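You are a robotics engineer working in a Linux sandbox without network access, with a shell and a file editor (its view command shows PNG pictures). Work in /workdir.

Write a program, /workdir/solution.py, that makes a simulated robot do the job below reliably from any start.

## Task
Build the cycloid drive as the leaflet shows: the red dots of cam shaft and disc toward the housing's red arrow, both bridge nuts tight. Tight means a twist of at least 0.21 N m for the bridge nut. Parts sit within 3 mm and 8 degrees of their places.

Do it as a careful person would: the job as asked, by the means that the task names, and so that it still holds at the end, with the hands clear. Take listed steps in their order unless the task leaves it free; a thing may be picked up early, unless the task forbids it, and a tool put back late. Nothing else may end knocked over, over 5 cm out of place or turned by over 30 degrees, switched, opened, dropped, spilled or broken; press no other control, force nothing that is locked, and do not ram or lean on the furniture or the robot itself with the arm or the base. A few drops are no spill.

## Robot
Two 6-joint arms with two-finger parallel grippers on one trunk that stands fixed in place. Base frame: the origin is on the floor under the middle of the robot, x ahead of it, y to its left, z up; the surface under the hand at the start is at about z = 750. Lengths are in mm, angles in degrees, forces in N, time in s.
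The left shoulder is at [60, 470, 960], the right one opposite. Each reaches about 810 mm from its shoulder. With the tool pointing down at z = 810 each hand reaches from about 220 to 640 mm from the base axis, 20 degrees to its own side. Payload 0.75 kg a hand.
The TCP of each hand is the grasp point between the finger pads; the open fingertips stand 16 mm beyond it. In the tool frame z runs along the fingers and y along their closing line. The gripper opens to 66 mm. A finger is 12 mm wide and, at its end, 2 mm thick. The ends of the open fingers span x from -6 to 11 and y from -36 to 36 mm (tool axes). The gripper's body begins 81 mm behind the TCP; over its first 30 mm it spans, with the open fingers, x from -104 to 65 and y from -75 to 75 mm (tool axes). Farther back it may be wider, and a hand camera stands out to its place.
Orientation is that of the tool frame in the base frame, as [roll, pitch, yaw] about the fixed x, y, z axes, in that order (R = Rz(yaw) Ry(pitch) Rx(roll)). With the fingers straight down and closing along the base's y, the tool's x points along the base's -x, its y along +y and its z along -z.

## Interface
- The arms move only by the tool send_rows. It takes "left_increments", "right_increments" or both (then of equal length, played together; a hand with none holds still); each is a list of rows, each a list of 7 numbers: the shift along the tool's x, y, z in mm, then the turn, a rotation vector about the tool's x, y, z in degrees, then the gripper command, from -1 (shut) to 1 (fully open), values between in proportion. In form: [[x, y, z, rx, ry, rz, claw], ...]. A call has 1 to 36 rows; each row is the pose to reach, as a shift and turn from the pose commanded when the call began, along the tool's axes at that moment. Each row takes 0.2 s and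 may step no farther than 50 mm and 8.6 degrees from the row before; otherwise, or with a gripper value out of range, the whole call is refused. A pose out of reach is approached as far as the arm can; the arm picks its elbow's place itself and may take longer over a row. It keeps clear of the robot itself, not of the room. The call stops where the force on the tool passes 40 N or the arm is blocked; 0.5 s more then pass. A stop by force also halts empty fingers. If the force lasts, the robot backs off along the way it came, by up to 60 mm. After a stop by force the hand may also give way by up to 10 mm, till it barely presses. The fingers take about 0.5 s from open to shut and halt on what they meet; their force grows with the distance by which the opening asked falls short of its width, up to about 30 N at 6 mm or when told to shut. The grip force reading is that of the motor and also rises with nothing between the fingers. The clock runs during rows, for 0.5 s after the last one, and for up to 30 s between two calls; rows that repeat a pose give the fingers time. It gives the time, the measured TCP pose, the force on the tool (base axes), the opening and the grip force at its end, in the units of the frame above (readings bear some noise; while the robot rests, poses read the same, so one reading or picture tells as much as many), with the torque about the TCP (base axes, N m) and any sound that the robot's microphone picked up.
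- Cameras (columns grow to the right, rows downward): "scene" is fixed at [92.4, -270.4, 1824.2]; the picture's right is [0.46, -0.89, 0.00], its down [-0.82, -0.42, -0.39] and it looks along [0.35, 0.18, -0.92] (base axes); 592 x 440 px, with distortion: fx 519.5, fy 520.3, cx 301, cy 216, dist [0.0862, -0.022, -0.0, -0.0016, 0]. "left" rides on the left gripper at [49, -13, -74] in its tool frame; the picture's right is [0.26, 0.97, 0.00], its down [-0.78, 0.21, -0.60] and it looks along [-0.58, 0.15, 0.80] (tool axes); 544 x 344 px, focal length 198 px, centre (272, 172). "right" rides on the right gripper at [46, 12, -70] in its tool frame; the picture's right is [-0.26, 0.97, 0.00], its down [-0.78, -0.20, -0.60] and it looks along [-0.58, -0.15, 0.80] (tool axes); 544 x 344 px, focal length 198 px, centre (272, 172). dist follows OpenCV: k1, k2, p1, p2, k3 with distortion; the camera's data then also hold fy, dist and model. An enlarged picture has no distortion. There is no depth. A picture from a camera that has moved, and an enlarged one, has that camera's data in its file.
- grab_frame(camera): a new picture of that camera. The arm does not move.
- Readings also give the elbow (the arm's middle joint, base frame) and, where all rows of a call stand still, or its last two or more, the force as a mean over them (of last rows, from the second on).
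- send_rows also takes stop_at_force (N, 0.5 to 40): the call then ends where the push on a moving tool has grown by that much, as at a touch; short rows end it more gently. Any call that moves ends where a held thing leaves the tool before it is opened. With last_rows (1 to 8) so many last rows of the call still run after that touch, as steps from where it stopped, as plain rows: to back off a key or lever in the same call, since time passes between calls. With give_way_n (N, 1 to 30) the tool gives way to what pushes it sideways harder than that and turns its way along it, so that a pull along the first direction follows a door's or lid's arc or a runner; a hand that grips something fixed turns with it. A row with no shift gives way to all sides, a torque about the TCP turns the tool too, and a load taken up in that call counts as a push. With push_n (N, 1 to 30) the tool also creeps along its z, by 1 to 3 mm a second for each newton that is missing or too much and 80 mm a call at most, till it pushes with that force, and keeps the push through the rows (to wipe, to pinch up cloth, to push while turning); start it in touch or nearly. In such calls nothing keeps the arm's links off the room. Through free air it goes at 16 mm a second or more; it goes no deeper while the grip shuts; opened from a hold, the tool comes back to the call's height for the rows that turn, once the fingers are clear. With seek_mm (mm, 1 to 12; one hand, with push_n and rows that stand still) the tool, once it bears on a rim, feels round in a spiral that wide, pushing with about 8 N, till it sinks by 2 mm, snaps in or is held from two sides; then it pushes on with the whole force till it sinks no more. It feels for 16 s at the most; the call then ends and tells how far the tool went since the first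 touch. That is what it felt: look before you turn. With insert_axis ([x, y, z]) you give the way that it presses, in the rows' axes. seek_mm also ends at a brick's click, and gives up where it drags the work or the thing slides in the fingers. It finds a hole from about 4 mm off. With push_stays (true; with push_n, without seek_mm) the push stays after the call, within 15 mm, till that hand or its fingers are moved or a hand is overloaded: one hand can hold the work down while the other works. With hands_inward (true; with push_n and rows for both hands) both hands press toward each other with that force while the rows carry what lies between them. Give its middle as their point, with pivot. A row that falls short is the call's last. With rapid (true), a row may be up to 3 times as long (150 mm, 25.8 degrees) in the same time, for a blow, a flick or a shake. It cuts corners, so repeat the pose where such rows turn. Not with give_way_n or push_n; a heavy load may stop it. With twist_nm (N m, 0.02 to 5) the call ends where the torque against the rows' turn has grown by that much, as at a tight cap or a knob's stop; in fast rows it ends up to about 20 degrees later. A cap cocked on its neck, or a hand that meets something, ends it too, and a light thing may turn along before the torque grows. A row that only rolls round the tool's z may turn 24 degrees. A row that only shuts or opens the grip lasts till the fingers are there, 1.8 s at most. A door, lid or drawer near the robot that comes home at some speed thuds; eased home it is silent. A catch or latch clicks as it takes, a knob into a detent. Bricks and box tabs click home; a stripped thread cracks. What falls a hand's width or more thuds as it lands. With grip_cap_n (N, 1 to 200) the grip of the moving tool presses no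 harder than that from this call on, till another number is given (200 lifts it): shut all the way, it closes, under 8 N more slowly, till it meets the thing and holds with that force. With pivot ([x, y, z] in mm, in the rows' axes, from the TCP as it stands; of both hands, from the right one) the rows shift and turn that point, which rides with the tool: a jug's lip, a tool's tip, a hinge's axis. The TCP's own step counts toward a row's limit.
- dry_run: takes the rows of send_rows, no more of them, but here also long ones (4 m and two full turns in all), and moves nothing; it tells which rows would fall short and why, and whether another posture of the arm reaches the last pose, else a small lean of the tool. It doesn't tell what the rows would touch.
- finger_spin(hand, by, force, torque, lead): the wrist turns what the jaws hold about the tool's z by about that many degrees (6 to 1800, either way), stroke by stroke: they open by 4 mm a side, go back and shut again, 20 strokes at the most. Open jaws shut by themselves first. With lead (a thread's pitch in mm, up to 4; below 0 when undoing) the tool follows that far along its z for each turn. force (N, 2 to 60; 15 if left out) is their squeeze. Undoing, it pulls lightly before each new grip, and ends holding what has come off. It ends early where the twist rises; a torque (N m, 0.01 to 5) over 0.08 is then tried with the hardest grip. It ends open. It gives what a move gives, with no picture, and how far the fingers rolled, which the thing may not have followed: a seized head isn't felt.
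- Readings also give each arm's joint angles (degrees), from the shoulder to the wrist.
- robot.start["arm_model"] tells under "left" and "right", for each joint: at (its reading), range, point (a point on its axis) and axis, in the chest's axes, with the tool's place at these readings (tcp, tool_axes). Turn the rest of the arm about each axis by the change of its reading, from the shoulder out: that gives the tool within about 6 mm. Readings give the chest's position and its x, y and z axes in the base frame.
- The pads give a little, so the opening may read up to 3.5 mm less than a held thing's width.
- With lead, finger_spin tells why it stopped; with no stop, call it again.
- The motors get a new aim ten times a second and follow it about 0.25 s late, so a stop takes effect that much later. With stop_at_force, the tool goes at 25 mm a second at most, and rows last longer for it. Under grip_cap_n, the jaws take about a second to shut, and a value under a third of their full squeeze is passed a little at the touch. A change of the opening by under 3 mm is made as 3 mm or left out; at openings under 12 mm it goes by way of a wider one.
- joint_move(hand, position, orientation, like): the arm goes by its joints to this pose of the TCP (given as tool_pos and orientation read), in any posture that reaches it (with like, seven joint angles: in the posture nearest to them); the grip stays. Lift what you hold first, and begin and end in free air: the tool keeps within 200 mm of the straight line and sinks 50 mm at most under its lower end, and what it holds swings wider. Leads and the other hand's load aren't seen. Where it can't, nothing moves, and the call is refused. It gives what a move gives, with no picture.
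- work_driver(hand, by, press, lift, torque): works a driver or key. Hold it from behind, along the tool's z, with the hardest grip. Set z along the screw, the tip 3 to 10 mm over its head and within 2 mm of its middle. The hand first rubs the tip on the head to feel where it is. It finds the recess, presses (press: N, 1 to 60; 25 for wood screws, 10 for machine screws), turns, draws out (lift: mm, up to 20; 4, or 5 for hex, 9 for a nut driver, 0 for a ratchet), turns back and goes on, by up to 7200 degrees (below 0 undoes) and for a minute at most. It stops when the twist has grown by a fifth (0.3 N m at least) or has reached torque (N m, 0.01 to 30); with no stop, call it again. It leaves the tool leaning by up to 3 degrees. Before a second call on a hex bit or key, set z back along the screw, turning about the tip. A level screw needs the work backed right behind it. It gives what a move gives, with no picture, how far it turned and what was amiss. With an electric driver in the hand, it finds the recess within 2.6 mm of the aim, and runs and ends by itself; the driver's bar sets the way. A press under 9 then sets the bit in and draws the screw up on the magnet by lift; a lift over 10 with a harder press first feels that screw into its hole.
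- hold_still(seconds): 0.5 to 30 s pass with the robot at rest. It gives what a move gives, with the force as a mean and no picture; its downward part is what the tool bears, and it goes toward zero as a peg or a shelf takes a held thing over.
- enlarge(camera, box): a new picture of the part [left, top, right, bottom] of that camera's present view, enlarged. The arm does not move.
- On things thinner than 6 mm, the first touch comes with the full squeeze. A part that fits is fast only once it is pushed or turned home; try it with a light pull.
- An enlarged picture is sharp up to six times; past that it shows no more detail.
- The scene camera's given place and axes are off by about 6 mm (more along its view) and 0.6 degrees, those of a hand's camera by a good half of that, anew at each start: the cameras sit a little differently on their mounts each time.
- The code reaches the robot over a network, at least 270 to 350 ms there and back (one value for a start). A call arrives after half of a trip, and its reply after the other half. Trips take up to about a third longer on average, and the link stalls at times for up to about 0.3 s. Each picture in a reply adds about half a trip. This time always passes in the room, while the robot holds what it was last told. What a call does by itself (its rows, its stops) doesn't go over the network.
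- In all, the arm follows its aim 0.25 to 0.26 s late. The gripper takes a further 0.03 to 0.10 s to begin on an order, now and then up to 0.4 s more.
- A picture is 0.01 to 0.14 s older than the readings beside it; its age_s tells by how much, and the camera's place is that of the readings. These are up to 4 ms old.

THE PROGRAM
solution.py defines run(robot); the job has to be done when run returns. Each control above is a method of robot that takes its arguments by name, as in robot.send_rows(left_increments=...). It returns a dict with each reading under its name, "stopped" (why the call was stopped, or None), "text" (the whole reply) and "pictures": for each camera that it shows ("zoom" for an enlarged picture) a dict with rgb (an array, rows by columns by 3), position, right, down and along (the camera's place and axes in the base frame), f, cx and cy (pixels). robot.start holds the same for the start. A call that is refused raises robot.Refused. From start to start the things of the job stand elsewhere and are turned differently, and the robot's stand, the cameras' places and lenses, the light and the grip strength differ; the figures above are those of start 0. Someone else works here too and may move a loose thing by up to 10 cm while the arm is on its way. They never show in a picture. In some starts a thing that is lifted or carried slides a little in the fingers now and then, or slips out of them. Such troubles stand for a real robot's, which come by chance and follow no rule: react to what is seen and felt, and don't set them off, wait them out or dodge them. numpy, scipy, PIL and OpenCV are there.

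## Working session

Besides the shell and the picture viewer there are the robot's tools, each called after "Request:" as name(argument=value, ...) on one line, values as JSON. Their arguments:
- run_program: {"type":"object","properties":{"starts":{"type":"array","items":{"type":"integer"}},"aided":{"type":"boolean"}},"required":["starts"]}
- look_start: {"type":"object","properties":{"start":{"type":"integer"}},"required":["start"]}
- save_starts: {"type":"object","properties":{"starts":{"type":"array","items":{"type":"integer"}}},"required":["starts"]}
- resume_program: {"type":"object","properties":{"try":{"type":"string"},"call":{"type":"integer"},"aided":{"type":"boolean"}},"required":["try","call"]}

Start 0 reads:
time_s: 0.0
left_tool_pos: [326.7, 132.1, 994.7]
left_orientation: [179.4, -0.6, 179.8]
left_ft_force: [-1.0, -0.4, 0.6]
left_ft_torque: [0.03, 0.03, -0.02]
left_opening: 65.9
left_grasp_force: 0.0
left_joint angles: [51.7, 15.2, 0.0, 82.3, 0.1, 83.3, 51.4]
left_elbow: [145.0, 363.0, 1233.9]
right_tool_pos: [337.9, -98.1, 970.0]
right_orientation: [-179.3, -0.5, -179.8]
right_ft_force: [0.4, 0.0, 0.1]
right_ft_torque: [0.0, -0.03, -0.01]
right_opening: 65.9
right_grasp_force: 0.0
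right_joint angles: [53.2, 22.7, 0.0, 75.7, 0.0, 82.5, 53.0]
right_elbow: [162.0, -332.8, 1214.0]
chest position: [0.1, 0.0, 960.0]
chest axes: [[1.0, -0.0002, 0.0], [0.0002, 1.0, 0.0], [0.0, 0.0, 1.0]]
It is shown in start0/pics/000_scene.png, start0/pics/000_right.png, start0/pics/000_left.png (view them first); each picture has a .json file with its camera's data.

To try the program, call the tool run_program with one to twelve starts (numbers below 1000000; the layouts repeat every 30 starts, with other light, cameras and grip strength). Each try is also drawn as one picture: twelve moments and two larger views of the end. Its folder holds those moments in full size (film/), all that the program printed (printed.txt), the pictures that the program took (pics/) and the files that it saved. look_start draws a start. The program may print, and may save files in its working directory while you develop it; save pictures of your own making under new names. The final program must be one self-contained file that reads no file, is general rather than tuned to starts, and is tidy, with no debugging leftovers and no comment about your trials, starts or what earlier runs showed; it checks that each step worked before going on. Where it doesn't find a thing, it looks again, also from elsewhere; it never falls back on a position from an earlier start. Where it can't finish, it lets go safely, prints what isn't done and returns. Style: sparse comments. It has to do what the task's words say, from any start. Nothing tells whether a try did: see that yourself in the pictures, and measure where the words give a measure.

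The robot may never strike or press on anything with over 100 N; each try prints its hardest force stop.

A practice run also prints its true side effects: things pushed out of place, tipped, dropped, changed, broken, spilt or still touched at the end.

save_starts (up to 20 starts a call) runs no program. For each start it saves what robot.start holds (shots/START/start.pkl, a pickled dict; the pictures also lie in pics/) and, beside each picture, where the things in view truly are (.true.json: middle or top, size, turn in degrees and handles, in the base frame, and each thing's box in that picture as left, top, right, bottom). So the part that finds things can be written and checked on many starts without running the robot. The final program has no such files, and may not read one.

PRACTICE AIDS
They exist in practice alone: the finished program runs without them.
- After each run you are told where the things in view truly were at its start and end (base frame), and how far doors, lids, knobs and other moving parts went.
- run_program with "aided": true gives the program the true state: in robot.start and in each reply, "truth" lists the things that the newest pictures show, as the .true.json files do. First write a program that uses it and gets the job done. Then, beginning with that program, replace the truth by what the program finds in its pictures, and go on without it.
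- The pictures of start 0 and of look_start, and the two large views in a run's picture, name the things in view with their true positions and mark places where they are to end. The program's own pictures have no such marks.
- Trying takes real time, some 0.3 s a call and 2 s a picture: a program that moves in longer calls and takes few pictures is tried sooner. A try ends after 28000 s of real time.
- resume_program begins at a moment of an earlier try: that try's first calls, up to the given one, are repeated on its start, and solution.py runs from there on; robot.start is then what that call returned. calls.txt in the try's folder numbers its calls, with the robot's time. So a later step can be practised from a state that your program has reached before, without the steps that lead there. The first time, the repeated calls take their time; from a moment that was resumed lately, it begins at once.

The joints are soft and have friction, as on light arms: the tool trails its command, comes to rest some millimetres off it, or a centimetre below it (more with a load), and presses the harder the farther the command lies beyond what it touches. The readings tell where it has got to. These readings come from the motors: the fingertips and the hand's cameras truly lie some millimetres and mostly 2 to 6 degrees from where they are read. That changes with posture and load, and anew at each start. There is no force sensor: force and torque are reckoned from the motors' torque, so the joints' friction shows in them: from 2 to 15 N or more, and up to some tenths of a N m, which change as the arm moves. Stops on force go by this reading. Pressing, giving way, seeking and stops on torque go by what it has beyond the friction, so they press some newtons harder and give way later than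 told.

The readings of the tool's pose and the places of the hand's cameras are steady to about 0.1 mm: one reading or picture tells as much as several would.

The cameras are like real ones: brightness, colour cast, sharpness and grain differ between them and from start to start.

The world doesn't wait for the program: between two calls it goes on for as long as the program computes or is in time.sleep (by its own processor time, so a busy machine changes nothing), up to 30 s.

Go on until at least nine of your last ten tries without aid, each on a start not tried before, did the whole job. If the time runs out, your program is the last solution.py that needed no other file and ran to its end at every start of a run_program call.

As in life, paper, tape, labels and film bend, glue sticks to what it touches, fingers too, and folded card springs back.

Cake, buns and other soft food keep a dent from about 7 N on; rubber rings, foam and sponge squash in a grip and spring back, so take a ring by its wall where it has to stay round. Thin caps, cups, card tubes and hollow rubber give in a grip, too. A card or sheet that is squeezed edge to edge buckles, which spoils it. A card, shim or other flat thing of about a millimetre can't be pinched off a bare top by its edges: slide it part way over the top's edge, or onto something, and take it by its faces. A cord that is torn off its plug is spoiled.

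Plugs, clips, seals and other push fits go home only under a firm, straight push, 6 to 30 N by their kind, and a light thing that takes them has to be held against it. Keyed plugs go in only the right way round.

```bash
cd /workdir; ls -laR . | head -50; cat start0/pics/*.json; nproc; free -g; python3 --version; python3 -c "import numpy, scipy, cv2, PIL; print(numpy.__version__, scipy.__version__, cv2.__version__, PIL.__version__)"; pip list 2>/dev/null
```

```text
.:
total 16
drwxr-xr-x  4 agent agent 4096 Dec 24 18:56 .
drwxr-xr-x 22 root  root  4096 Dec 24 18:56 ..
drwxr-xr-x  2 agent agent 4096 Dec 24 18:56 pics
drwxr-xr-x  3 agent agent 4096 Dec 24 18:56 start0

./pics:
total 8
drwxr-xr-x 2 agent agent 4096 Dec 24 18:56 .
drwxr-xr-x 4 agent agent 4096 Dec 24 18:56 ..

./start0:
total 12
drwxr-xr-x 3 agent agent 4096 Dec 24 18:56 .
drwxr-xr-x 4 agent agent 4096 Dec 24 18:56 ..
drwxr-xr-x 2 agent agent 4096 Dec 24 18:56 pics

./start0/pics:
total 1004
drwxr-xr-x 2 agent agent   4096 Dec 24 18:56 .
drwxr-xr-x 3 agent agent   4096 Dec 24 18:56 ..
-rw-r--r-- 1 agent agent    194 Jan  1  1970 000_left.json
-rw-r--r-- 1 agent agent 312704 Jan  1  1970 000_left.png
-rw-r--r-- 1 agent agent    198 Jan  1  1970 000_right.json
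-rw-r--r-- 1 agent agent 315422 Jan  1  1970 000_right.png
-rw-r--r-- 1 agent agent    271 Jan  1  1970 000_scene.json
-rw-r--r-- 1 agent agent 369016 Jan  1  1970 000_scene.png
{"position": [279.5, 118.5, 1070.1], "right": [-0.2532, 0.9673, 0.0116], "down": [0.782, 0.1976, 0.591], "along": [0.5694, 0.1588, -0.8065], "f": 197.8, "cx": 272.0, "cy": 172.0, "age_s": 0.016}{"position": [293.1, -85.7, 1041.1], "right": [0.2523, 0.9675, -0.0163], "down": [0.7815, -0.1938, 0.5931], "along": [0.5707, -0.1624, -0.8049], "f": 197.8, "cx": 272.0, "cy": 172.0, "age_s": 0.049}{"position": [92.4, -270.4, 1824.2], "right": [0.4565, -0.8897, 0.0], "down": [-0.8193, -0.4204, -0.3898], "along": [0.3468, 0.178, -0.9209], "f": 519.5, "cx": 301.0, "cy": 216.0, "fy": 520.3, "dist": [0.0862, -0.022, -0.0, -0.0016, 0], "model": "radial", "age_s": 0.076}2
               total        used        free      shared  buff/cache   available
Mem:               3           0           3           0           0           3
Swap:              0           0           0
Python 3.13.15
2.3.5 1.16.1 4.12.0 12.3.0
```

View /workdir/start0/pics/000_scene.png

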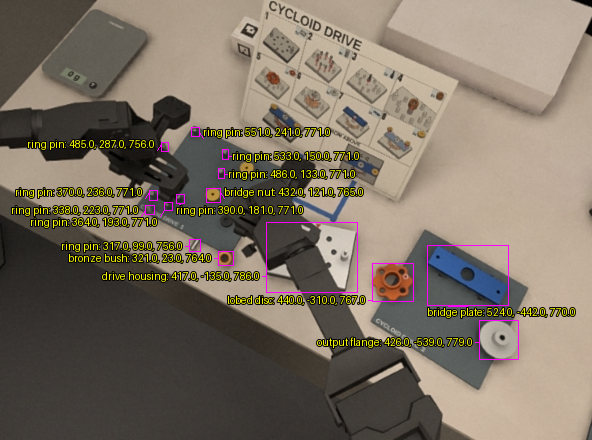

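View /workdir/start0/pics/000_right.png

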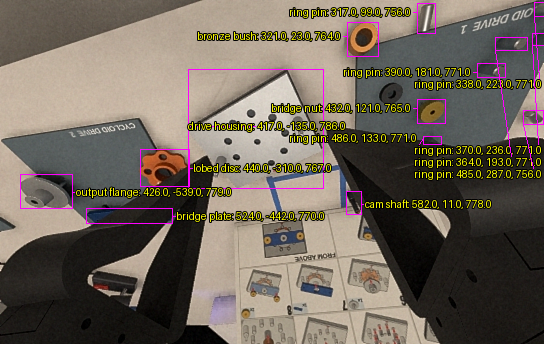

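View /workdir/start0/pics/000_left.png

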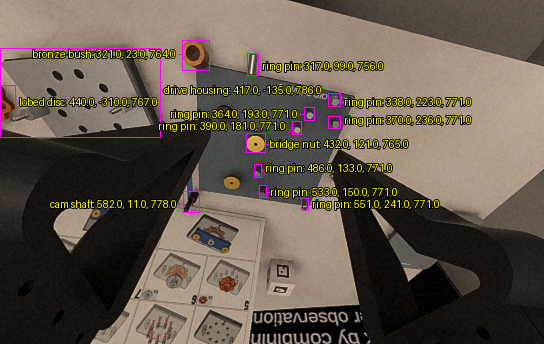

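Request:
save_starts(starts=[0,1,2,3,4,5,6,7,8,9,10,11,12,13,14,15,16,17,18,19])

```text
shots/0: start.pkl, pics/000_scene.true.json, pics/000_right.true.json, pics/000_left.true.json
shots/1: start.pkl, pics/000_scene.true.json, pics/000_right.true.json, pics/000_left.true.json
shots/2: start.pkl, pics/000_scene.true.json, pics/000_right.true.json, pics/000_left.true.json
shots/3: start.pkl, pics/000_scene.true.json, pics/000_right.true.json, pics/000_left.true.json
shots/4: start.pkl, pics/000_scene.true.json, pics/000_right.true.json, pics/000_left.true.json
shots/5: start.pkl, pics/000_scene.true.json, pics/000_right.true.json, pics/000_left.true.json
shots/6: start.pkl, pics/000_scene.true.json, pics/000_right.true.json, pics/000_left.true.json
shots/7: start.pkl, pics/000_scene.true.json, pics/000_right.true.json, pics/000_left.true.json
shots/8: start.pkl, pics/000_scene.true.json, pics/000_right.true.json, pics/000_left.true.json
shots/9: start.pkl, pics/000_scene.true.json, pics/000_right.true.json, pics/000_left.true.json
shots/10: start.pkl, pics/000_scene.true.json, pics/000_right.true.json, pics/000_left.true.json
shots/11: start.pkl, pics/000_scene.true.json, pics/000_right.true.json, pics/000_left.true.json
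shots/12: start.pkl, pics/000_scene.true.json, pics/000_right.true.json, pics/000_left.true.json
shots/13: start.pkl, pics/000_scene.true.json, pics/000_right.true.json, pics/000_left.true.json
shots/14: start.pkl, pics/000_scene.true.json, pics/000_right.true.json, pics/000_left.true.json
shots/15: start.pkl, pics/000_scene.true.json, pics/000_right.true.json, pics/000_left.true.json
shots/16: start.pkl, pics/000_scene.true.json, pics/000_right.true.json, pics/000_left.true.json
shots/17: start.pkl, pics/000_scene.true.json, pics/000_right.true.json, pics/000_left.true.json
shots/18: start.pkl, pics/000_scene.true.json, pics/000_right.true.json, pics/000_left.true.json
shots/19: start.pkl, pics/000_scene.true.json, pics/000_right.true.json, pics/000_left.true.json
```

Request:
look_start(start=1)

```text
time_s: 0.0
left_tool_pos: [348.7, 382.6, 1090.1]
left_orientation: [179.7, -0.7, 179.9]
left_ft_force: [0.2, 0.2, 0.8]
left_ft_torque: [0.0, -0.01, -0.01]
left_opening: 66.1
left_grasp_force: 0.1
left_joint angles: [16.9, -10.2, 0.0, 95.6, -0.1, 95.4, 16.8]
left_elbow: [65.0, 468.2, 1266.1]
right_tool_pos: [289.2, 5.6, 1044.8]
right_orientation: [-179.1, -0.4, -179.9]
right_ft_force: [0.0, -0.6, -0.9]
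right_ft_torque: [-0.01, -0.03, 0.02]
right_opening: 66.1
right_grasp_force: 0.2
right_joint angles: [64.3, 44.8, 0.0, 23.0, 0.0, 113.2, 64.1]
right_elbow: [170.0, -242.0, 1130.9]
chest position: [-0.2, -0.0, 960.0]
chest axes: [[1.0, -0.0002, 0.0], [0.0002, 1.0, 0.0], [0.0, 0.0, 1.0]]
pictures: runs/002_start1/pics/000_scene.png, runs/002_start1/pics/000_right.png, runs/002_start1/pics/000_left.png
```

```bash
cd /workdir; ls -R shots/0 runs; cat shots/0/pics/000_scene.true.json; echo; python3 -c "
import pickle
d=pickle.load(open('shots/0/start.pkl','rb'))
for k,v in d.items():
    if k=='pictures':
        for c,p in v.items():
            print(c,{a:(b if a!='rgb' else b.shape) for a,b in p.items()})
    else: print(k,':',v)
"
```

```text
runs:
002_start1

runs/002_start1:
pics

runs/002_start1/pics:
000_left.json
000_left.png
000_right.json
000_right.png
000_scene.json
000_scene.png

shots/0:
pics
start.pkl

shots/0/pics:
000_left.json
000_left.png
000_left.true.json
000_right.json
000_right.png
000_right.true.json
000_scene.json
000_scene.png
000_scene.true.json
{"time_s": 0.0, "things": [{"name": "drive housing", "centre": [417.0, -135.0, 786.0], "size": [170.0, 132.0, 71.0], "yaw": 105.0, "tilt": 0, "foot_top_z": [750.0, 821.0], "box": [266, 222, 357, 292]}, {"name": "ring pin", "centre": [338.0, 223.0, 771.0], "size": [12.0, 12.0, 26.0], "yaw": 4.0, "tilt": 0, "foot_top_z": [758.0, 784.0], "box": [145, 205, 154, 214]}, {"name": "ring pin", "centre": [370.0, 236.0, 771.0], "size": [12.0, 12.0, 26.0], "yaw": 165.0, "tilt": 0, "foot_top_z": [758.0, 784.0], "box": [149, 190, 157, 200]}, {"name": "ring pin", "centre": [317.0, 99.0, 756.0], "size": [12.0, 12.0, 26.0], "yaw": 90.0, "tilt": 90, "foot_top_z": [749.0, 763.0], "box": [189, 239, 200, 251]}, {"name": "ring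 pin", "centre": [390.0, 181.0, 771.0], "size": [12.0, 12.0, 26.0], "yaw": 94.0, "tilt": 0, "foot_top_z": [758.0, 784.0], "box": [176, 194, 184, 203]}, {"name": "ring pin", "centre": [551.0, 241.0, 771.0], "size": [12.0, 12.0, 26.0], "yaw": -51.0, "tilt": 0, "foot_top_z": [758.0, 784.0], "box": [191, 127, 199, 136]}, {"name": "ring pin", "centre": [364.0, 193.0, 771.0], "size": [12.0, 12.0, 26.0], "yaw": 157.0, "tilt": 0, "foot_top_z": [758.0, 784.0], "box": [164, 202, 172, 210]}, {"name": "ring pin", "centre": [533.0, 150.0, 771.0], "size": [12.0, 12.0, 26.0], "yaw": -48.0, "tilt": 0, "foot_top_z": [758.0, 784.0], "box": [222, 149, 228, 159]}, {"name": "ring pin", "centre": [486.0, 133.0, 771.0], "size": [12.0, 12.0, 26.0], "yaw": -25.0, "tilt": 0, "foot_top_z": [758.0, 784.0], "box": [218, 168, 224, 178]}, {"name": "ring pin", "centre": [485.0, 287.0, 756.0], "size": [12.0, 12.0, 26.0], "yaw": -41.0, "tilt": 90, "foot_top_z": [750.0, 762.0], "box": [161, 142, 168, 151]}, {"name": "cam shaft", "centre": [582.0, 11.0, 778.0], "size": [18.0, 18.0, 56.0], "yaw": -148.0, "tilt": 0, "foot_top_z": [750.0, 806.0]}, {"name": "bronze bush", "centre": [321.0, 23.0, 764.0], "size": [30.0, 30.0, 19.0], "yaw": 68.0, "tilt": 21, "foot_top_z": [747.0, 781.0], "box": [218, 251, 233, 265]}, {"name": "lobed disc", "centre": [440.0, -310.0, 767.0], "size": [78.0, 78.0, 20.0], "yaw": 47.0, "tilt": 11, "foot_top_z": [747.0, 788.0], "box": [372, 263, 413, 301]}, {"name": "output flange", "centre": [426.0, -539.0, 779.0], "size": [72.0, 72.0, 43.0], "yaw": 78.0, "tilt": 0, "foot_top_z": [758.0, 801.0], "box": [479, 320, 518, 359]}, {"name": "bridge plate", "centre": [524.0, -442.0, 770.0], "size": [160.0, 46.0, 10.0], "yaw": -95.0, "tilt": 0, "foot_top_z": [765.0, 775.0], "box": [427, 245, 508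, 305]}, {"name": "bridge nut", "centre": [432.0, 121.0, 765.0], "size": [31.0, 31.0, 15.0], "yaw": 123.0, "tilt": 0, "foot_top_z": [758.0, 773.0], "box": [206, 188, 220, 202]}]}
stopped : None
text : time_s: 0.0
left_tool_pos: [326.7, 132.1, 994.7]
left_orientation: [179.4, -0.6, 179.8]
left_ft_force: [-1.0, -0.4, 0.6]
left_ft_torque: [0.03, 0.03, -0.02]
left_opening: 65.9
left_grasp_force: 0.0
left_joint angles: [51.7, 15.2, 0.0, 82.3, 0.1, 83.3, 51.4]
left_elbow: [145.0, 363.0, 1233.9]
right_tool_pos: [337.9, -98.1, 970.0]
right_orientation: [-179.3, -0.5, -179.8]
right_ft_force: [0.4, 0.0, 0.1]
right_ft_torque: [0.0, -0.03, -0.01]
right_opening: 65.9
right_grasp_force: 0.0
right_joint angles: [53.2, 22.7, 0.0, 75.7, 0.0, 82.5, 53.0]
right_elbow: [162.0, -332.8, 1214.0]
chest position: [0.1, 0.0, 960.0]
chest axes: [[1.0, -0.0002, 0.0], [0.0002, 1.0, 0.0], [0.0, 0.0, 1.0]]
time_s : 0.0
left_tool_pos : [326.7, 132.1, 994.7]
left_orientation : [179.4, -0.6, 179.8]
left_ft_force : [-1.0, -0.4, 0.6]
left_ft_torque : [0.03, 0.03, -0.02]
left_opening : 65.9
left_grasp_force : 0.0
left_joint angles : [51.7, 15.2, 0.0, 82.3, 0.1, 83.3, 51.4]
left_elbow : [145.0, 363.0, 1233.9]
right_tool_pos : [337.9, -98.1, 970.0]
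right_orientation : [-179.3, -0.5, -179.8]
right_ft_force : [0.4, 0.0, 0.1]
right_ft_torque : [0.0, -0.03, -0.01]
right_opening : 65.9
right_grasp_force : 0.0
right_joint angles : [53.2, 22.7, 0.0, 75.7, 0.0, 82.5, 53.0]
right_elbow : [162.0, -332.8, 1214.0]
chest position : [0.1, 0.0, 960.0]
chest axes : [[1.0, -0.0002, 0.0], [0.0002, 1.0, 0.0], [0.0, 0.0, 1.0]]
scene {'position': array([  92.4, -270.4, 1824.2]), 'right': array([ 0.4565, -0.8897,  0.    ]), 'down': array([-0.8193, -0.4204, -0.3898]), 'along': array([ 0.3468,  0.178 , -0.9209]), 'f': 519.5, 'cx': 301.0, 'cy': 216.0, 'fy': 520.3, 'dist': array([ 0.0862, -0.022 , -0.    , -0.0016,  0.    ]), 'model': 'radial', 'age_s': 0.076, 'rgb': (440, 592, 3)}
right {'position': array([ 293.1,  -85.7, 1041.1]), 'right': array([ 0.2523,  0.9675, -0.0163]), 'down': array([ 0.7815, -0.1938,  0.5931]), 'along': array([ 0.5707, -0.1624, -0.8049]), 'f': 197.8, 'cx': 272.0, 'cy': 172.0, 'age_s': 0.049, 'rgb': (344, 544, 3)}
left {'position': array([ 279.5,  118.5, 1070.1]), 'right': array([-0.2532,  0.9673,  0.0116]), 'down': array([0.782 , 0.1976, 0.591 ]), 'along': array([ 0.5694,  0.1588, -0.8065]), 'f': 197.8, 'cx': 272.0, 'cy': 172.0, 'age_s': 0.016, 'rgb': (344, 544, 3)}
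arm_model : {'left': {'at': [51.66, 15.23, 0.0, 82.31, 0.11, 83.34, 51.42], 'range': [[-175.0, 175.0], [-104.0, 70.0], [0.0, 0.0], [2.0, 178.0], [-175.0, 175.0], [-105.0, 126.0], [-175.0, 175.0]], 'point': [[60.0, 470.0, -48.0], [60.0, 470.0, 0.0], [60.0, 470.0, 0.0], [144.5, 363.1, 273.8], [267.5, 207.6, 247.6], [329.0, 129.9, 234.5], [327.9, 131.0, 129.7]], 'axis': [[0.0, 0.0, -1.0], [0.7843, 0.6204, 0.0], [0.0, 0.0, 0.0], [0.7843, 0.6204, 0.0], [-0.615, 0.7775, 0.1312], [0.7841, 0.6206, -0.0019], [0.011, -0.0108, 0.9999]], 'slides': [False, False, False, False, False, False, False], 'tcp': [326.9, 132.0, 34.7], 'tool_axes': [[-0.9999, 0.003, 0.0102], [0.0031, 0.9999, 0.0107], [-0.0102, 0.0108, -0.9999]]}, 'right': {'at': [53.23, 22.73, 0.0, 75.65, -0.01, 82.54, 52.97], 'range': [[-175.0, 175.0], [-104.0, 70.0], [0.0, 0.0], [2.0, 178.0], [-175.0, 175.0], [-105.0, 126.0], [-175.0, 175.0]], 'point': [[60.0, -470.0, -48.1], [60.0, -470.0, 0.0], [60.0, -470.0, 0.0], [162.3, -333.1, 253.7], [280.7, -174.6, 224.5], [339.9, -95.4, 209.9], [338.9, -96.8, 105.2]], 'axis': [[0.0, 0.0, 1.0], [-0.8011, 0.5986, 0.0], [0.0, 0.0, 0.0], [-0.8011, 0.5986, 0.0], [0.5922, 0.7925, -0.1459], [-0.8011, 0.5986, -0.0002], [-0.0096, -0.0131, -0.9999]], 'slides': [False, False, False, False, False, False, False], 'tcp': [338.1, -98.0, 10.2], 'tool_axes': [[-1.0, -0.0038, 0.0088], [-0.0039, 0.9999, -0.0131], [-0.0088, -0.0131, -0.9999]]}}
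```

Request:
save_starts(starts=[20,21,22,23,24,25,26,27,28,29])

```text
shots/20: start.pkl, pics/000_scene.true.json, pics/000_right.true.json, pics/000_left.true.json
shots/21: start.pkl, pics/000_scene.true.json, pics/000_right.true.json, pics/000_left.true.json
shots/22: start.pkl, pics/000_scene.true.json, pics/000_right.true.json, pics/000_left.true.json
shots/23: start.pkl, pics/000_scene.true.json, pics/000_right.true.json, pics/000_left.true.json
shots/24: start.pkl, pics/000_scene.true.json, pics/000_right.true.json, pics/000_left.true.json
shots/25: start.pkl, pics/000_scene.true.json, pics/000_right.true.json, pics/000_left.true.json
shots/26: start.pkl, pics/000_scene.true.json, pics/000_right.true.json, pics/000_left.true.json
shots/27: start.pkl, pics/000_scene.true.json, pics/000_right.true.json, pics/000_left.true.json
shots/28: start.pkl, pics/000_scene.true.json, pics/000_right.true.json, pics/000_left.true.json
shots/29: start.pkl, pics/000_scene.true.json, pics/000_right.true.json, pics/000_left.true.json
```

View /workdir/runs/002_start1/pics/000_scene.png

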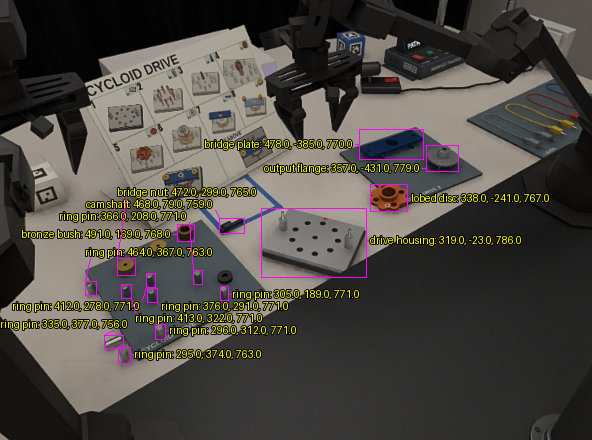

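```bash
cd /workdir; mkdir -p v; cat > montage.py <<'E'
import sys, numpy as np
from PIL import Image, ImageDraw
def montage(files, cols, out, scale=1.0, labels=None):
    ims=[Image.open(f).convert('RGB') if isinstance(f,str) else Image.fromarray(f) for f in files]
    ims=[i.resize((int(i.width*scale),int(i.height*scale)),Image.LANCZOS) if scale!=1 else i for i in ims]
    w=max(i.width for i in ims);h=max(i.height for i in ims)
    rows=(len(ims)+cols-1)//cols
    M=Image.new('RGB',(w*cols,h*rows))
    d=ImageDraw.Draw(M)
    for k,i in enumerate(ims):
        M.paste(i,((k%cols)*w,(k//cols)*h))
        d.text(((k%cols)*w+3,(k//cols)*h+3),str(labels[k] if labels else k),fill=(255,255,0))
    M.save(out)
if __name__=='__main__':
    montage(sys.argv[4:],int(sys.argv[2]),sys.argv[1],float(sys.argv[3]),[f.split('/')[-1] for f in sys.argv[4:]])
E
python3 -c "
from montage import *
for j in range(4):
    r=list(range(j*9,min(30,j*9+9)))
    montage([f'shots/{i}/pics/000_scene.png' for i in r],3,f'v/sc{j}.png',1,r)
"
cat > solution.py <<'E'
def run(robot):
    import numpy as np
    print([m for m in dir(robot) if not m.startswith('_')])
    for b in ([235,0,465,200],[255,10,355,90],[340,40,460,140],[245,55,345,150],[320,90,440,200],[265,150,385,215],[260,200,380,300],[360,220,540,390],[130,120,280,280]):
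        r=robot.enlarge(camera='scene',box=b)
        print(r['text'], r['pictures']['zoom']['rgb'].shape, {k:v for k,v in r['pictures']['zoom'].items() if k!='rgb'})
    for c,b in (('right',[230,200,410,344]),('right',[180,60,330,200]),('right',[0,120,200,240]),('left',[170,30,350,220])):
        r=robot.enlarge(camera=c,box=b)
        print(r['text'], r['pictures']['zoom']['rgb'].shape, {k:v for k,v in r['pictures']['zoom'].items() if k!='rgb'})
E
```

```text
(no output)
```

Request:
run_program(starts=[0], aided=true)

```text
start 0: the program ran to its end; ended at 6 s after 13 calls; force stops 0; side effects: none; picture: runs/004_start0/film.png
truly, at the start (base frame, mm): drive housing middle [417.0, -135.0, 786.0], turned 105.0 degrees; ring pin middle [338.0, 223.0, 771.0], turned 4.0 degrees; ring pin middle [370.0, 236.0, 771.0], turned 165.0 degrees; ring pin middle [317.0, 99.0, 756.0], turned 90.0 degrees; ring pin middle [390.0, 181.0, 771.0], turned 94.0 degrees; ring pin middle [551.0, 241.0, 771.0], turned -51.0 degrees; ring pin middle [364.0, 193.0, 771.0], turned 157.0 degrees; ring pin middle [533.0, 150.0, 771.0], turned -48.0 degrees; ring pin middle [486.0, 133.0, 771.0], turned -25.0 degrees; ring pin middle [485.0, 287.0, 756.0], turned -41.0 degrees; cam shaft middle [582.0, 11.0, 778.0], turned -148.0 degrees; bronze bush middle [321.0, 23.0, 764.0], turned 68.0 degrees; lobed disc middle [440.0, -310.0, 767.0], turned 47.0 degrees; output flange middle [426.0, -539.0, 779.0], turned 78.0 degrees; bridge plate middle [524.0, -442.0, 770.0], turned -95.0 degrees; bridge nut middle [432.0, 121.0, 765.0], turned 123.0 degrees
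truly, at the end (base frame, mm): drive housing middle [417.0, -135.0, 786.0], turned 105.0 degrees; ring pin middle [338.0, 223.0, 771.0], turned 4.0 degrees; ring pin middle [370.0, 236.0, 771.0], turned 165.0 degrees; ring pin middle [317.0, 99.0, 756.0], turned 90.0 degrees; ring pin middle [390.0, 181.0, 771.0], turned 94.0 degrees; ring pin middle [551.0, 241.0, 771.0], turned -51.0 degrees; ring pin middle [364.0, 193.0, 771.0], turned 157.0 degrees; ring pin middle [533.0, 150.0, 771.0], turned -48.0 degrees; ring pin middle [486.0, 133.0, 771.0], turned -25.0 degrees; ring pin middle [485.0, 287.0, 756.0], turned -41.0 degrees; cam shaft middle [582.0, 11.0, 778.0], turned -148.0 degrees; bronze bush middle [321.0, 23.0, 764.0], turned 68.0 degrees; lobed disc middle [440.0, -310.0, 767.0], turned 47.0 degrees; output flange middle [426.0, -539.0, 779.0], turned 78.0 degrees; bridge plate middle [524.0, -442.0, 770.0], turned -95.0 degrees; bridge nut middle [432.0, 121.0, 765.0], turned 123.0 degrees
 ]), 'down': array([-0.8193, -0.4204, -0.3898]), 'along': array([ 0.3468,  0.178 , -0.9209]), 'f': 2110.2, 'cx': -23.4, 'cy': 508.3, 'age_s': 0.084}
4.94 times; it has an f, cx and cy of its own (444, 592, 3) {'position': array([  92.4, -270.4, 1824.2]), 'right': array([ 0.4565, -0.8897,  0.    ]), 'down': array([-0.8193, -0.4204, -0.3898]), 'along': array([ 0.3468,  0.178 , -0.9209]), 'f': 2565.9, 'cx': 177.7, 'cy': 386.8, 'age_s': 0.099}
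4.46 times; it has an f, cx and cy of its own (444, 592, 3) {'position': array([  92.4, -270.4, 1824.2]), 'right': array([ 0.4565, -0.8897,  0.    ]), 'down': array([-0.8193, -0.4204, -0.3898]), 'along': array([ 0.3468,  0.178 , -0.9209]), 'f': 2314.9, 'cx': 211.4, 'cy': 71.0, 'age_s': 0.101}
2.64 times; it has an f, cx and cy of its own (444, 592, 3) {'position': array([  92.4, -270.4, 1824.2]), 'right': array([ 0.4565, -0.8897,  0.    ]), 'down': array([-0.8193, -0.4204, -0.3898]), 'along': array([ 0.3468,  0.178 , -0.9209]), 'f': 1372.1, 'cx': -92.4, 'cy': -10.6, 'age_s': 0.103}
2.79 times; it has an f, cx and cy of its own (444, 592, 3) {'position': array([  92.4, -270.4, 1824.2]), 'right': array([ 0.4565, -0.8897,  0.    ]), 'down': array([-0.8193, -0.4204, -0.3898]), 'along': array([ 0.3468,  0.178 , -0.9209]), 'f': 1447.7, 'cx': 560.9, 'cy': 266.1, 'age_s': 0.106}
2.39 times; it has an f, cx and cy of its own (344, 544, 3) {'position': array([ 293.2,  -85.6, 1041.5]), 'right': array([ 0.2521,  0.9675, -0.017 ]), 'down': array([ 0.7817, -0.1933,  0.5929]), 'along': array([ 0.5704, -0.1628, -0.8051]), 'f': 472.6, 'cx': 157.3, 'cy': -66.9, 'age_s': 0.048}
2.46 times; it has an f, cx and cy of its own (344, 544, 3) {'position': array([ 293.2,  -85.6, 1041.5]), 'right': array([ 0.2521,  0.9675, -0.0169]), 'down': array([ 0.7817, -0.1933,  0.5929]), 'along': array([ 0.5705, -0.1627, -0.8051]), 'f': 486.1, 'cx': 313.8, 'cy': 275.2, 'age_s': 0.046}
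2.72 times; it has an f, cx and cy of its own (344, 544, 3) {'position': array([ 293.2,  -85.6, 1041.5]), 'right': array([ 0.2521,  0.9675, -0.0169]), 'down': array([ 0.7817, -0.1934,  0.5929]), 'along': array([ 0.5705, -0.1627, -0.8051]), 'f': 538.1, 'cx': 739.8, 'cy': 150.2, 'age_s': 0.048}
1.81 times; it has an f, cx and cy of its own (344, 544, 3) {'position': array([ 279.5,  118.2, 1070.7]), 'right': array([-0.2532,  0.9673,  0.0115]), 'down': array([0.7829, 0.1978, 0.5899]), 'along': array([ 0.5683,  0.1584, -0.8073]), 'f': 358.2, 'cx': 293.7, 'cy': 257.1, 'age_s': 0.04}
```

View /workdir/v/sc0.png

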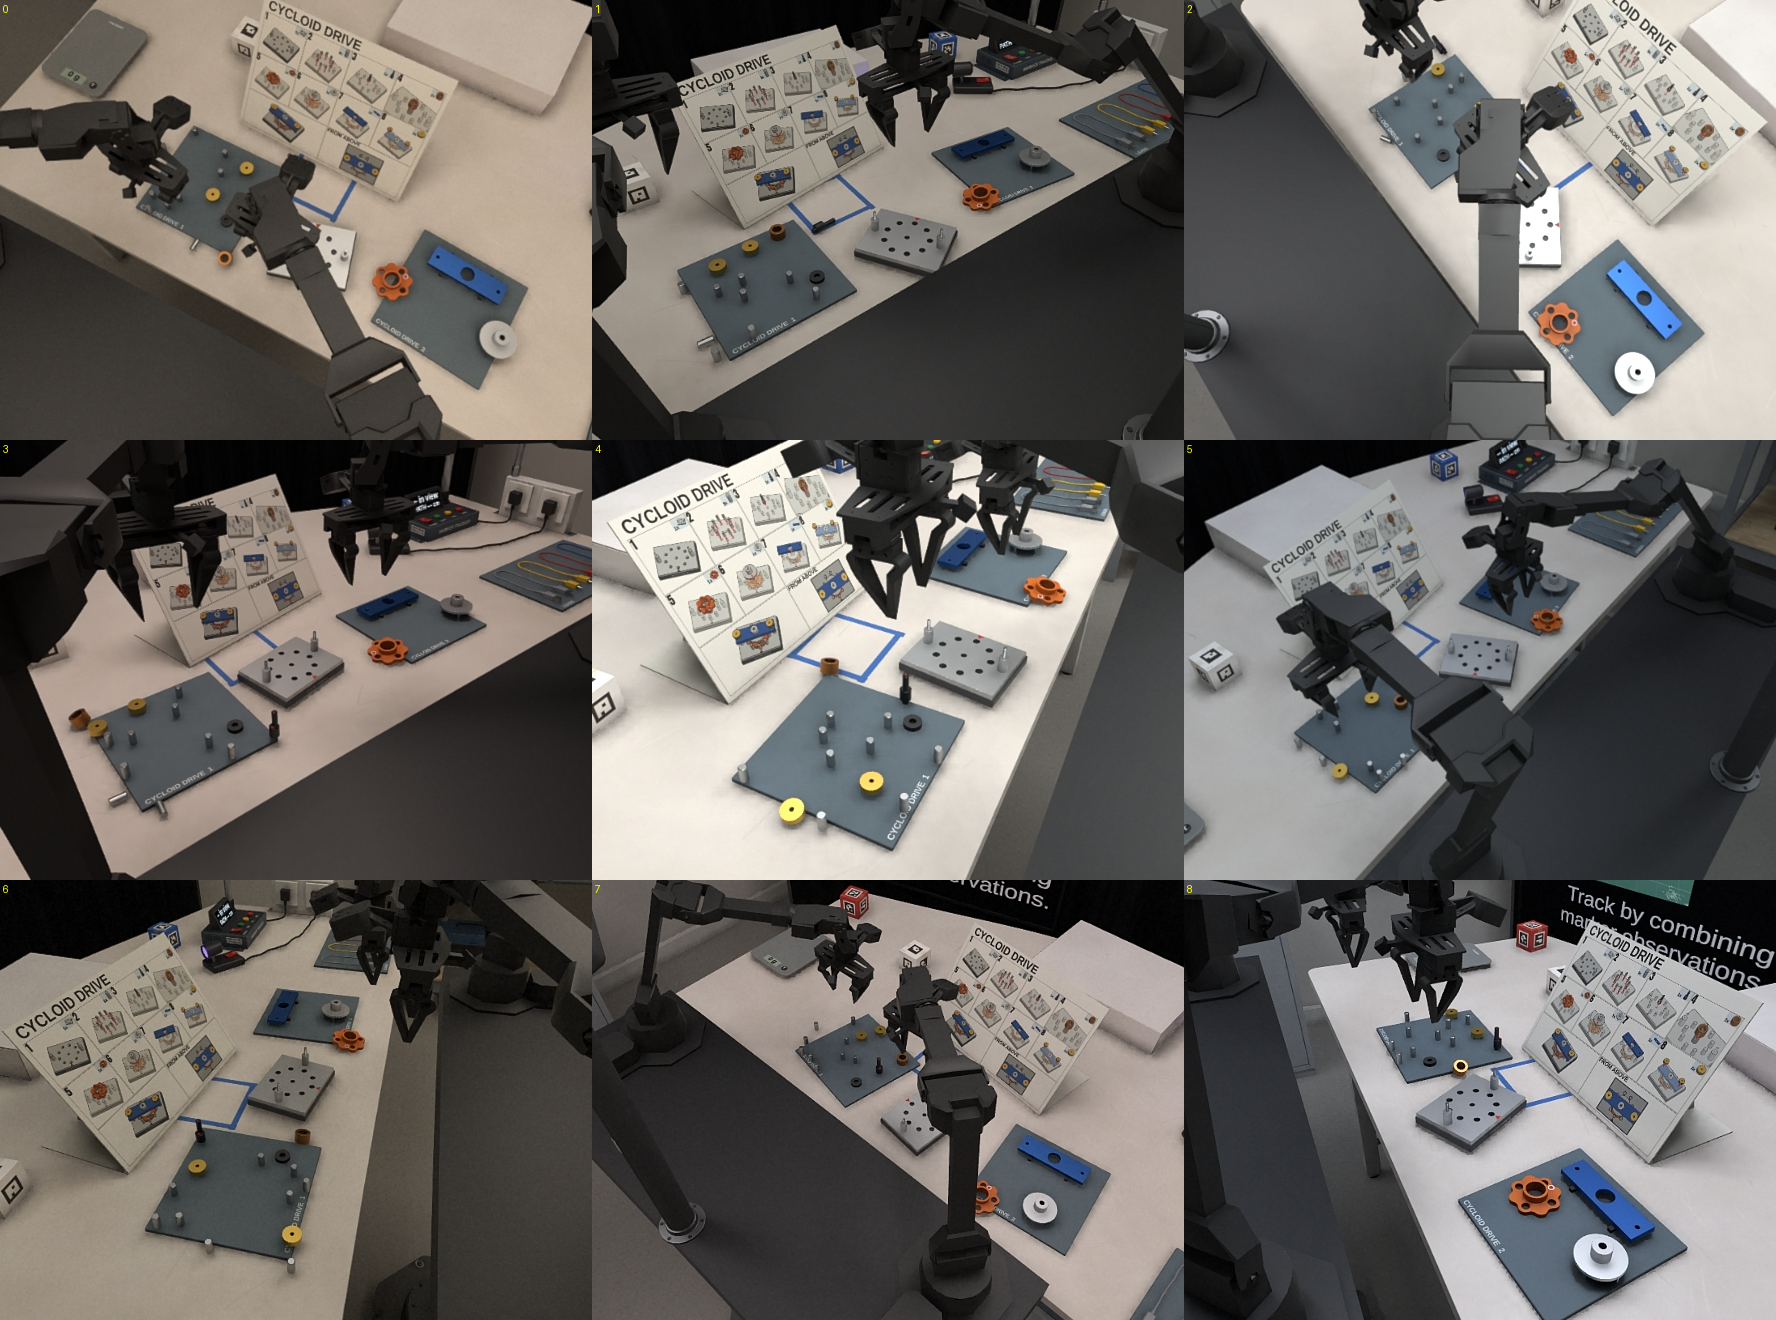

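```bash
cd /workdir; ls runs/004_start0 runs/004_start0/*/; head -c 1500 runs/004_start0/printed.txt; cat runs/004_start0/calls.txt; python3 montage.py v/z0.png 3 1 runs/004_start0/pics/00[1-9]_zoom.png;  python3 montage.py v/z1.png 2 1.5 runs/004_start0/pics/01*_zoom.png
```

```text
runs/004_start0:
calls.txt
film
film.png
pics
printed.txt
solution.py

runs/004_start0/film/:
00_0s.png
01_0s.png
02_0s.png
03_5s.png
04_5s.png
05_5s.png
06_5s.png
07_5s.png
08_5s.png
09_6s.png
10_6s.png
11_6s.png

runs/004_start0/pics/:
000_left.json
000_left.png
000_right.json
000_right.png
000_scene.json
000_scene.png
001_zoom.json
001_zoom.png
002_zoom.json
002_zoom.png
003_zoom.json
003_zoom.png
004_zoom.json
004_zoom.png
005_zoom.json
005_zoom.png
006_zoom.json
006_zoom.png
007_zoom.json
007_zoom.png
008_zoom.json
008_zoom.png
009_zoom.json
009_zoom.png
010_zoom.json
010_zoom.png
011_zoom.json
011_zoom.png
013_zoom.json
013_zoom.png
014_zoom.json
014_zoom.png
['Refused', 'start']
2.26 times; it has an f, cx and cy of its own (444, 592, 3) {'position': array([  92.4, -270.4, 1824.2]), 'right': array([ 0.4565, -0.8897,  0.    ]), 'down': array([-0.8193, -0.4204, -0.3898]), 'along': array([ 0.3468,  0.178 , -0.9209]), 'f': 1172.2, 'cx': 186.5, 'cy': 479.7, 'age_s': 0.122}
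5.69 times; it has an f, cx and cy of its own (444, 592, 3) {'position': array([  92.4, -270.4, 1824.2]), 'right': array([ 0.4565, -0.8897,  0.    ]), 'down': array([-0.8193, -0.4204, -0.3898]), 'along': array([ 0.3468,  0.178 , -0.9209]), 'f': 2958.2, 'cx': 273.0, 'cy': 1156.2, 'age_s': 0.124}
4.49 times; it has an f, cx and cy of its own (444, 592, 3) {'position': array([  92.4, -270.4, 1824.2]), 'right': array([ 0.4565, -0.8897,  0.    ]), 'down': array([-0.8193, -0.4204, -0.3898]), 'along': array([ 0.3468,  0.178 , -0.9209]), 'f': 2333.8, 'cx': -145.4, 'cy': 781.9, 'age_s': 0.08}
4.74 times; it has an f, cx and cy of its own (444, 592, 3) {'position': array([  92.4, -270.4, 1824.2]), 'right': array([ 0.4565, -0.8897,  0.    ]), 'down': array([-0.8193, -0.4204, -0.3898]), 'along': array([ 0.3468,  0.178 , -0.9209]), 'f': 2460.1, 'cx': 324.0, 'cy': 755.2, 'age_s': 0.072}
4.06 times; it has an f, cx and cy of its own (444, 592, 3) {'position': array([  92.4, -270.4, 1824.2]), 'right': array([ 0.4565, -0.8897,  0.    ]), 'down': array([-0.8193, -0.4204, -0.3898]), 'along': array([ 0.3468,  0.178 , -0.9209]), 'f': 2110.2, 'cx': -23.4, 'cy': 508.3, 'age_s': 0.084}
4.91 0.2 s enlarge
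2 0.7 s enlarge
3 1.1 s enlarge
4 1.6 s enlarge
5 2.1 s enlarge
6 2.6 s enlarge
7 3.1 s enlarge
8 3.6 s enlarge
9 4.0 s enlarge
10 4.5 s enlarge
11 5.0 s enlarge
12 5.5 s enlarge
13 5.9 s enlarge
```

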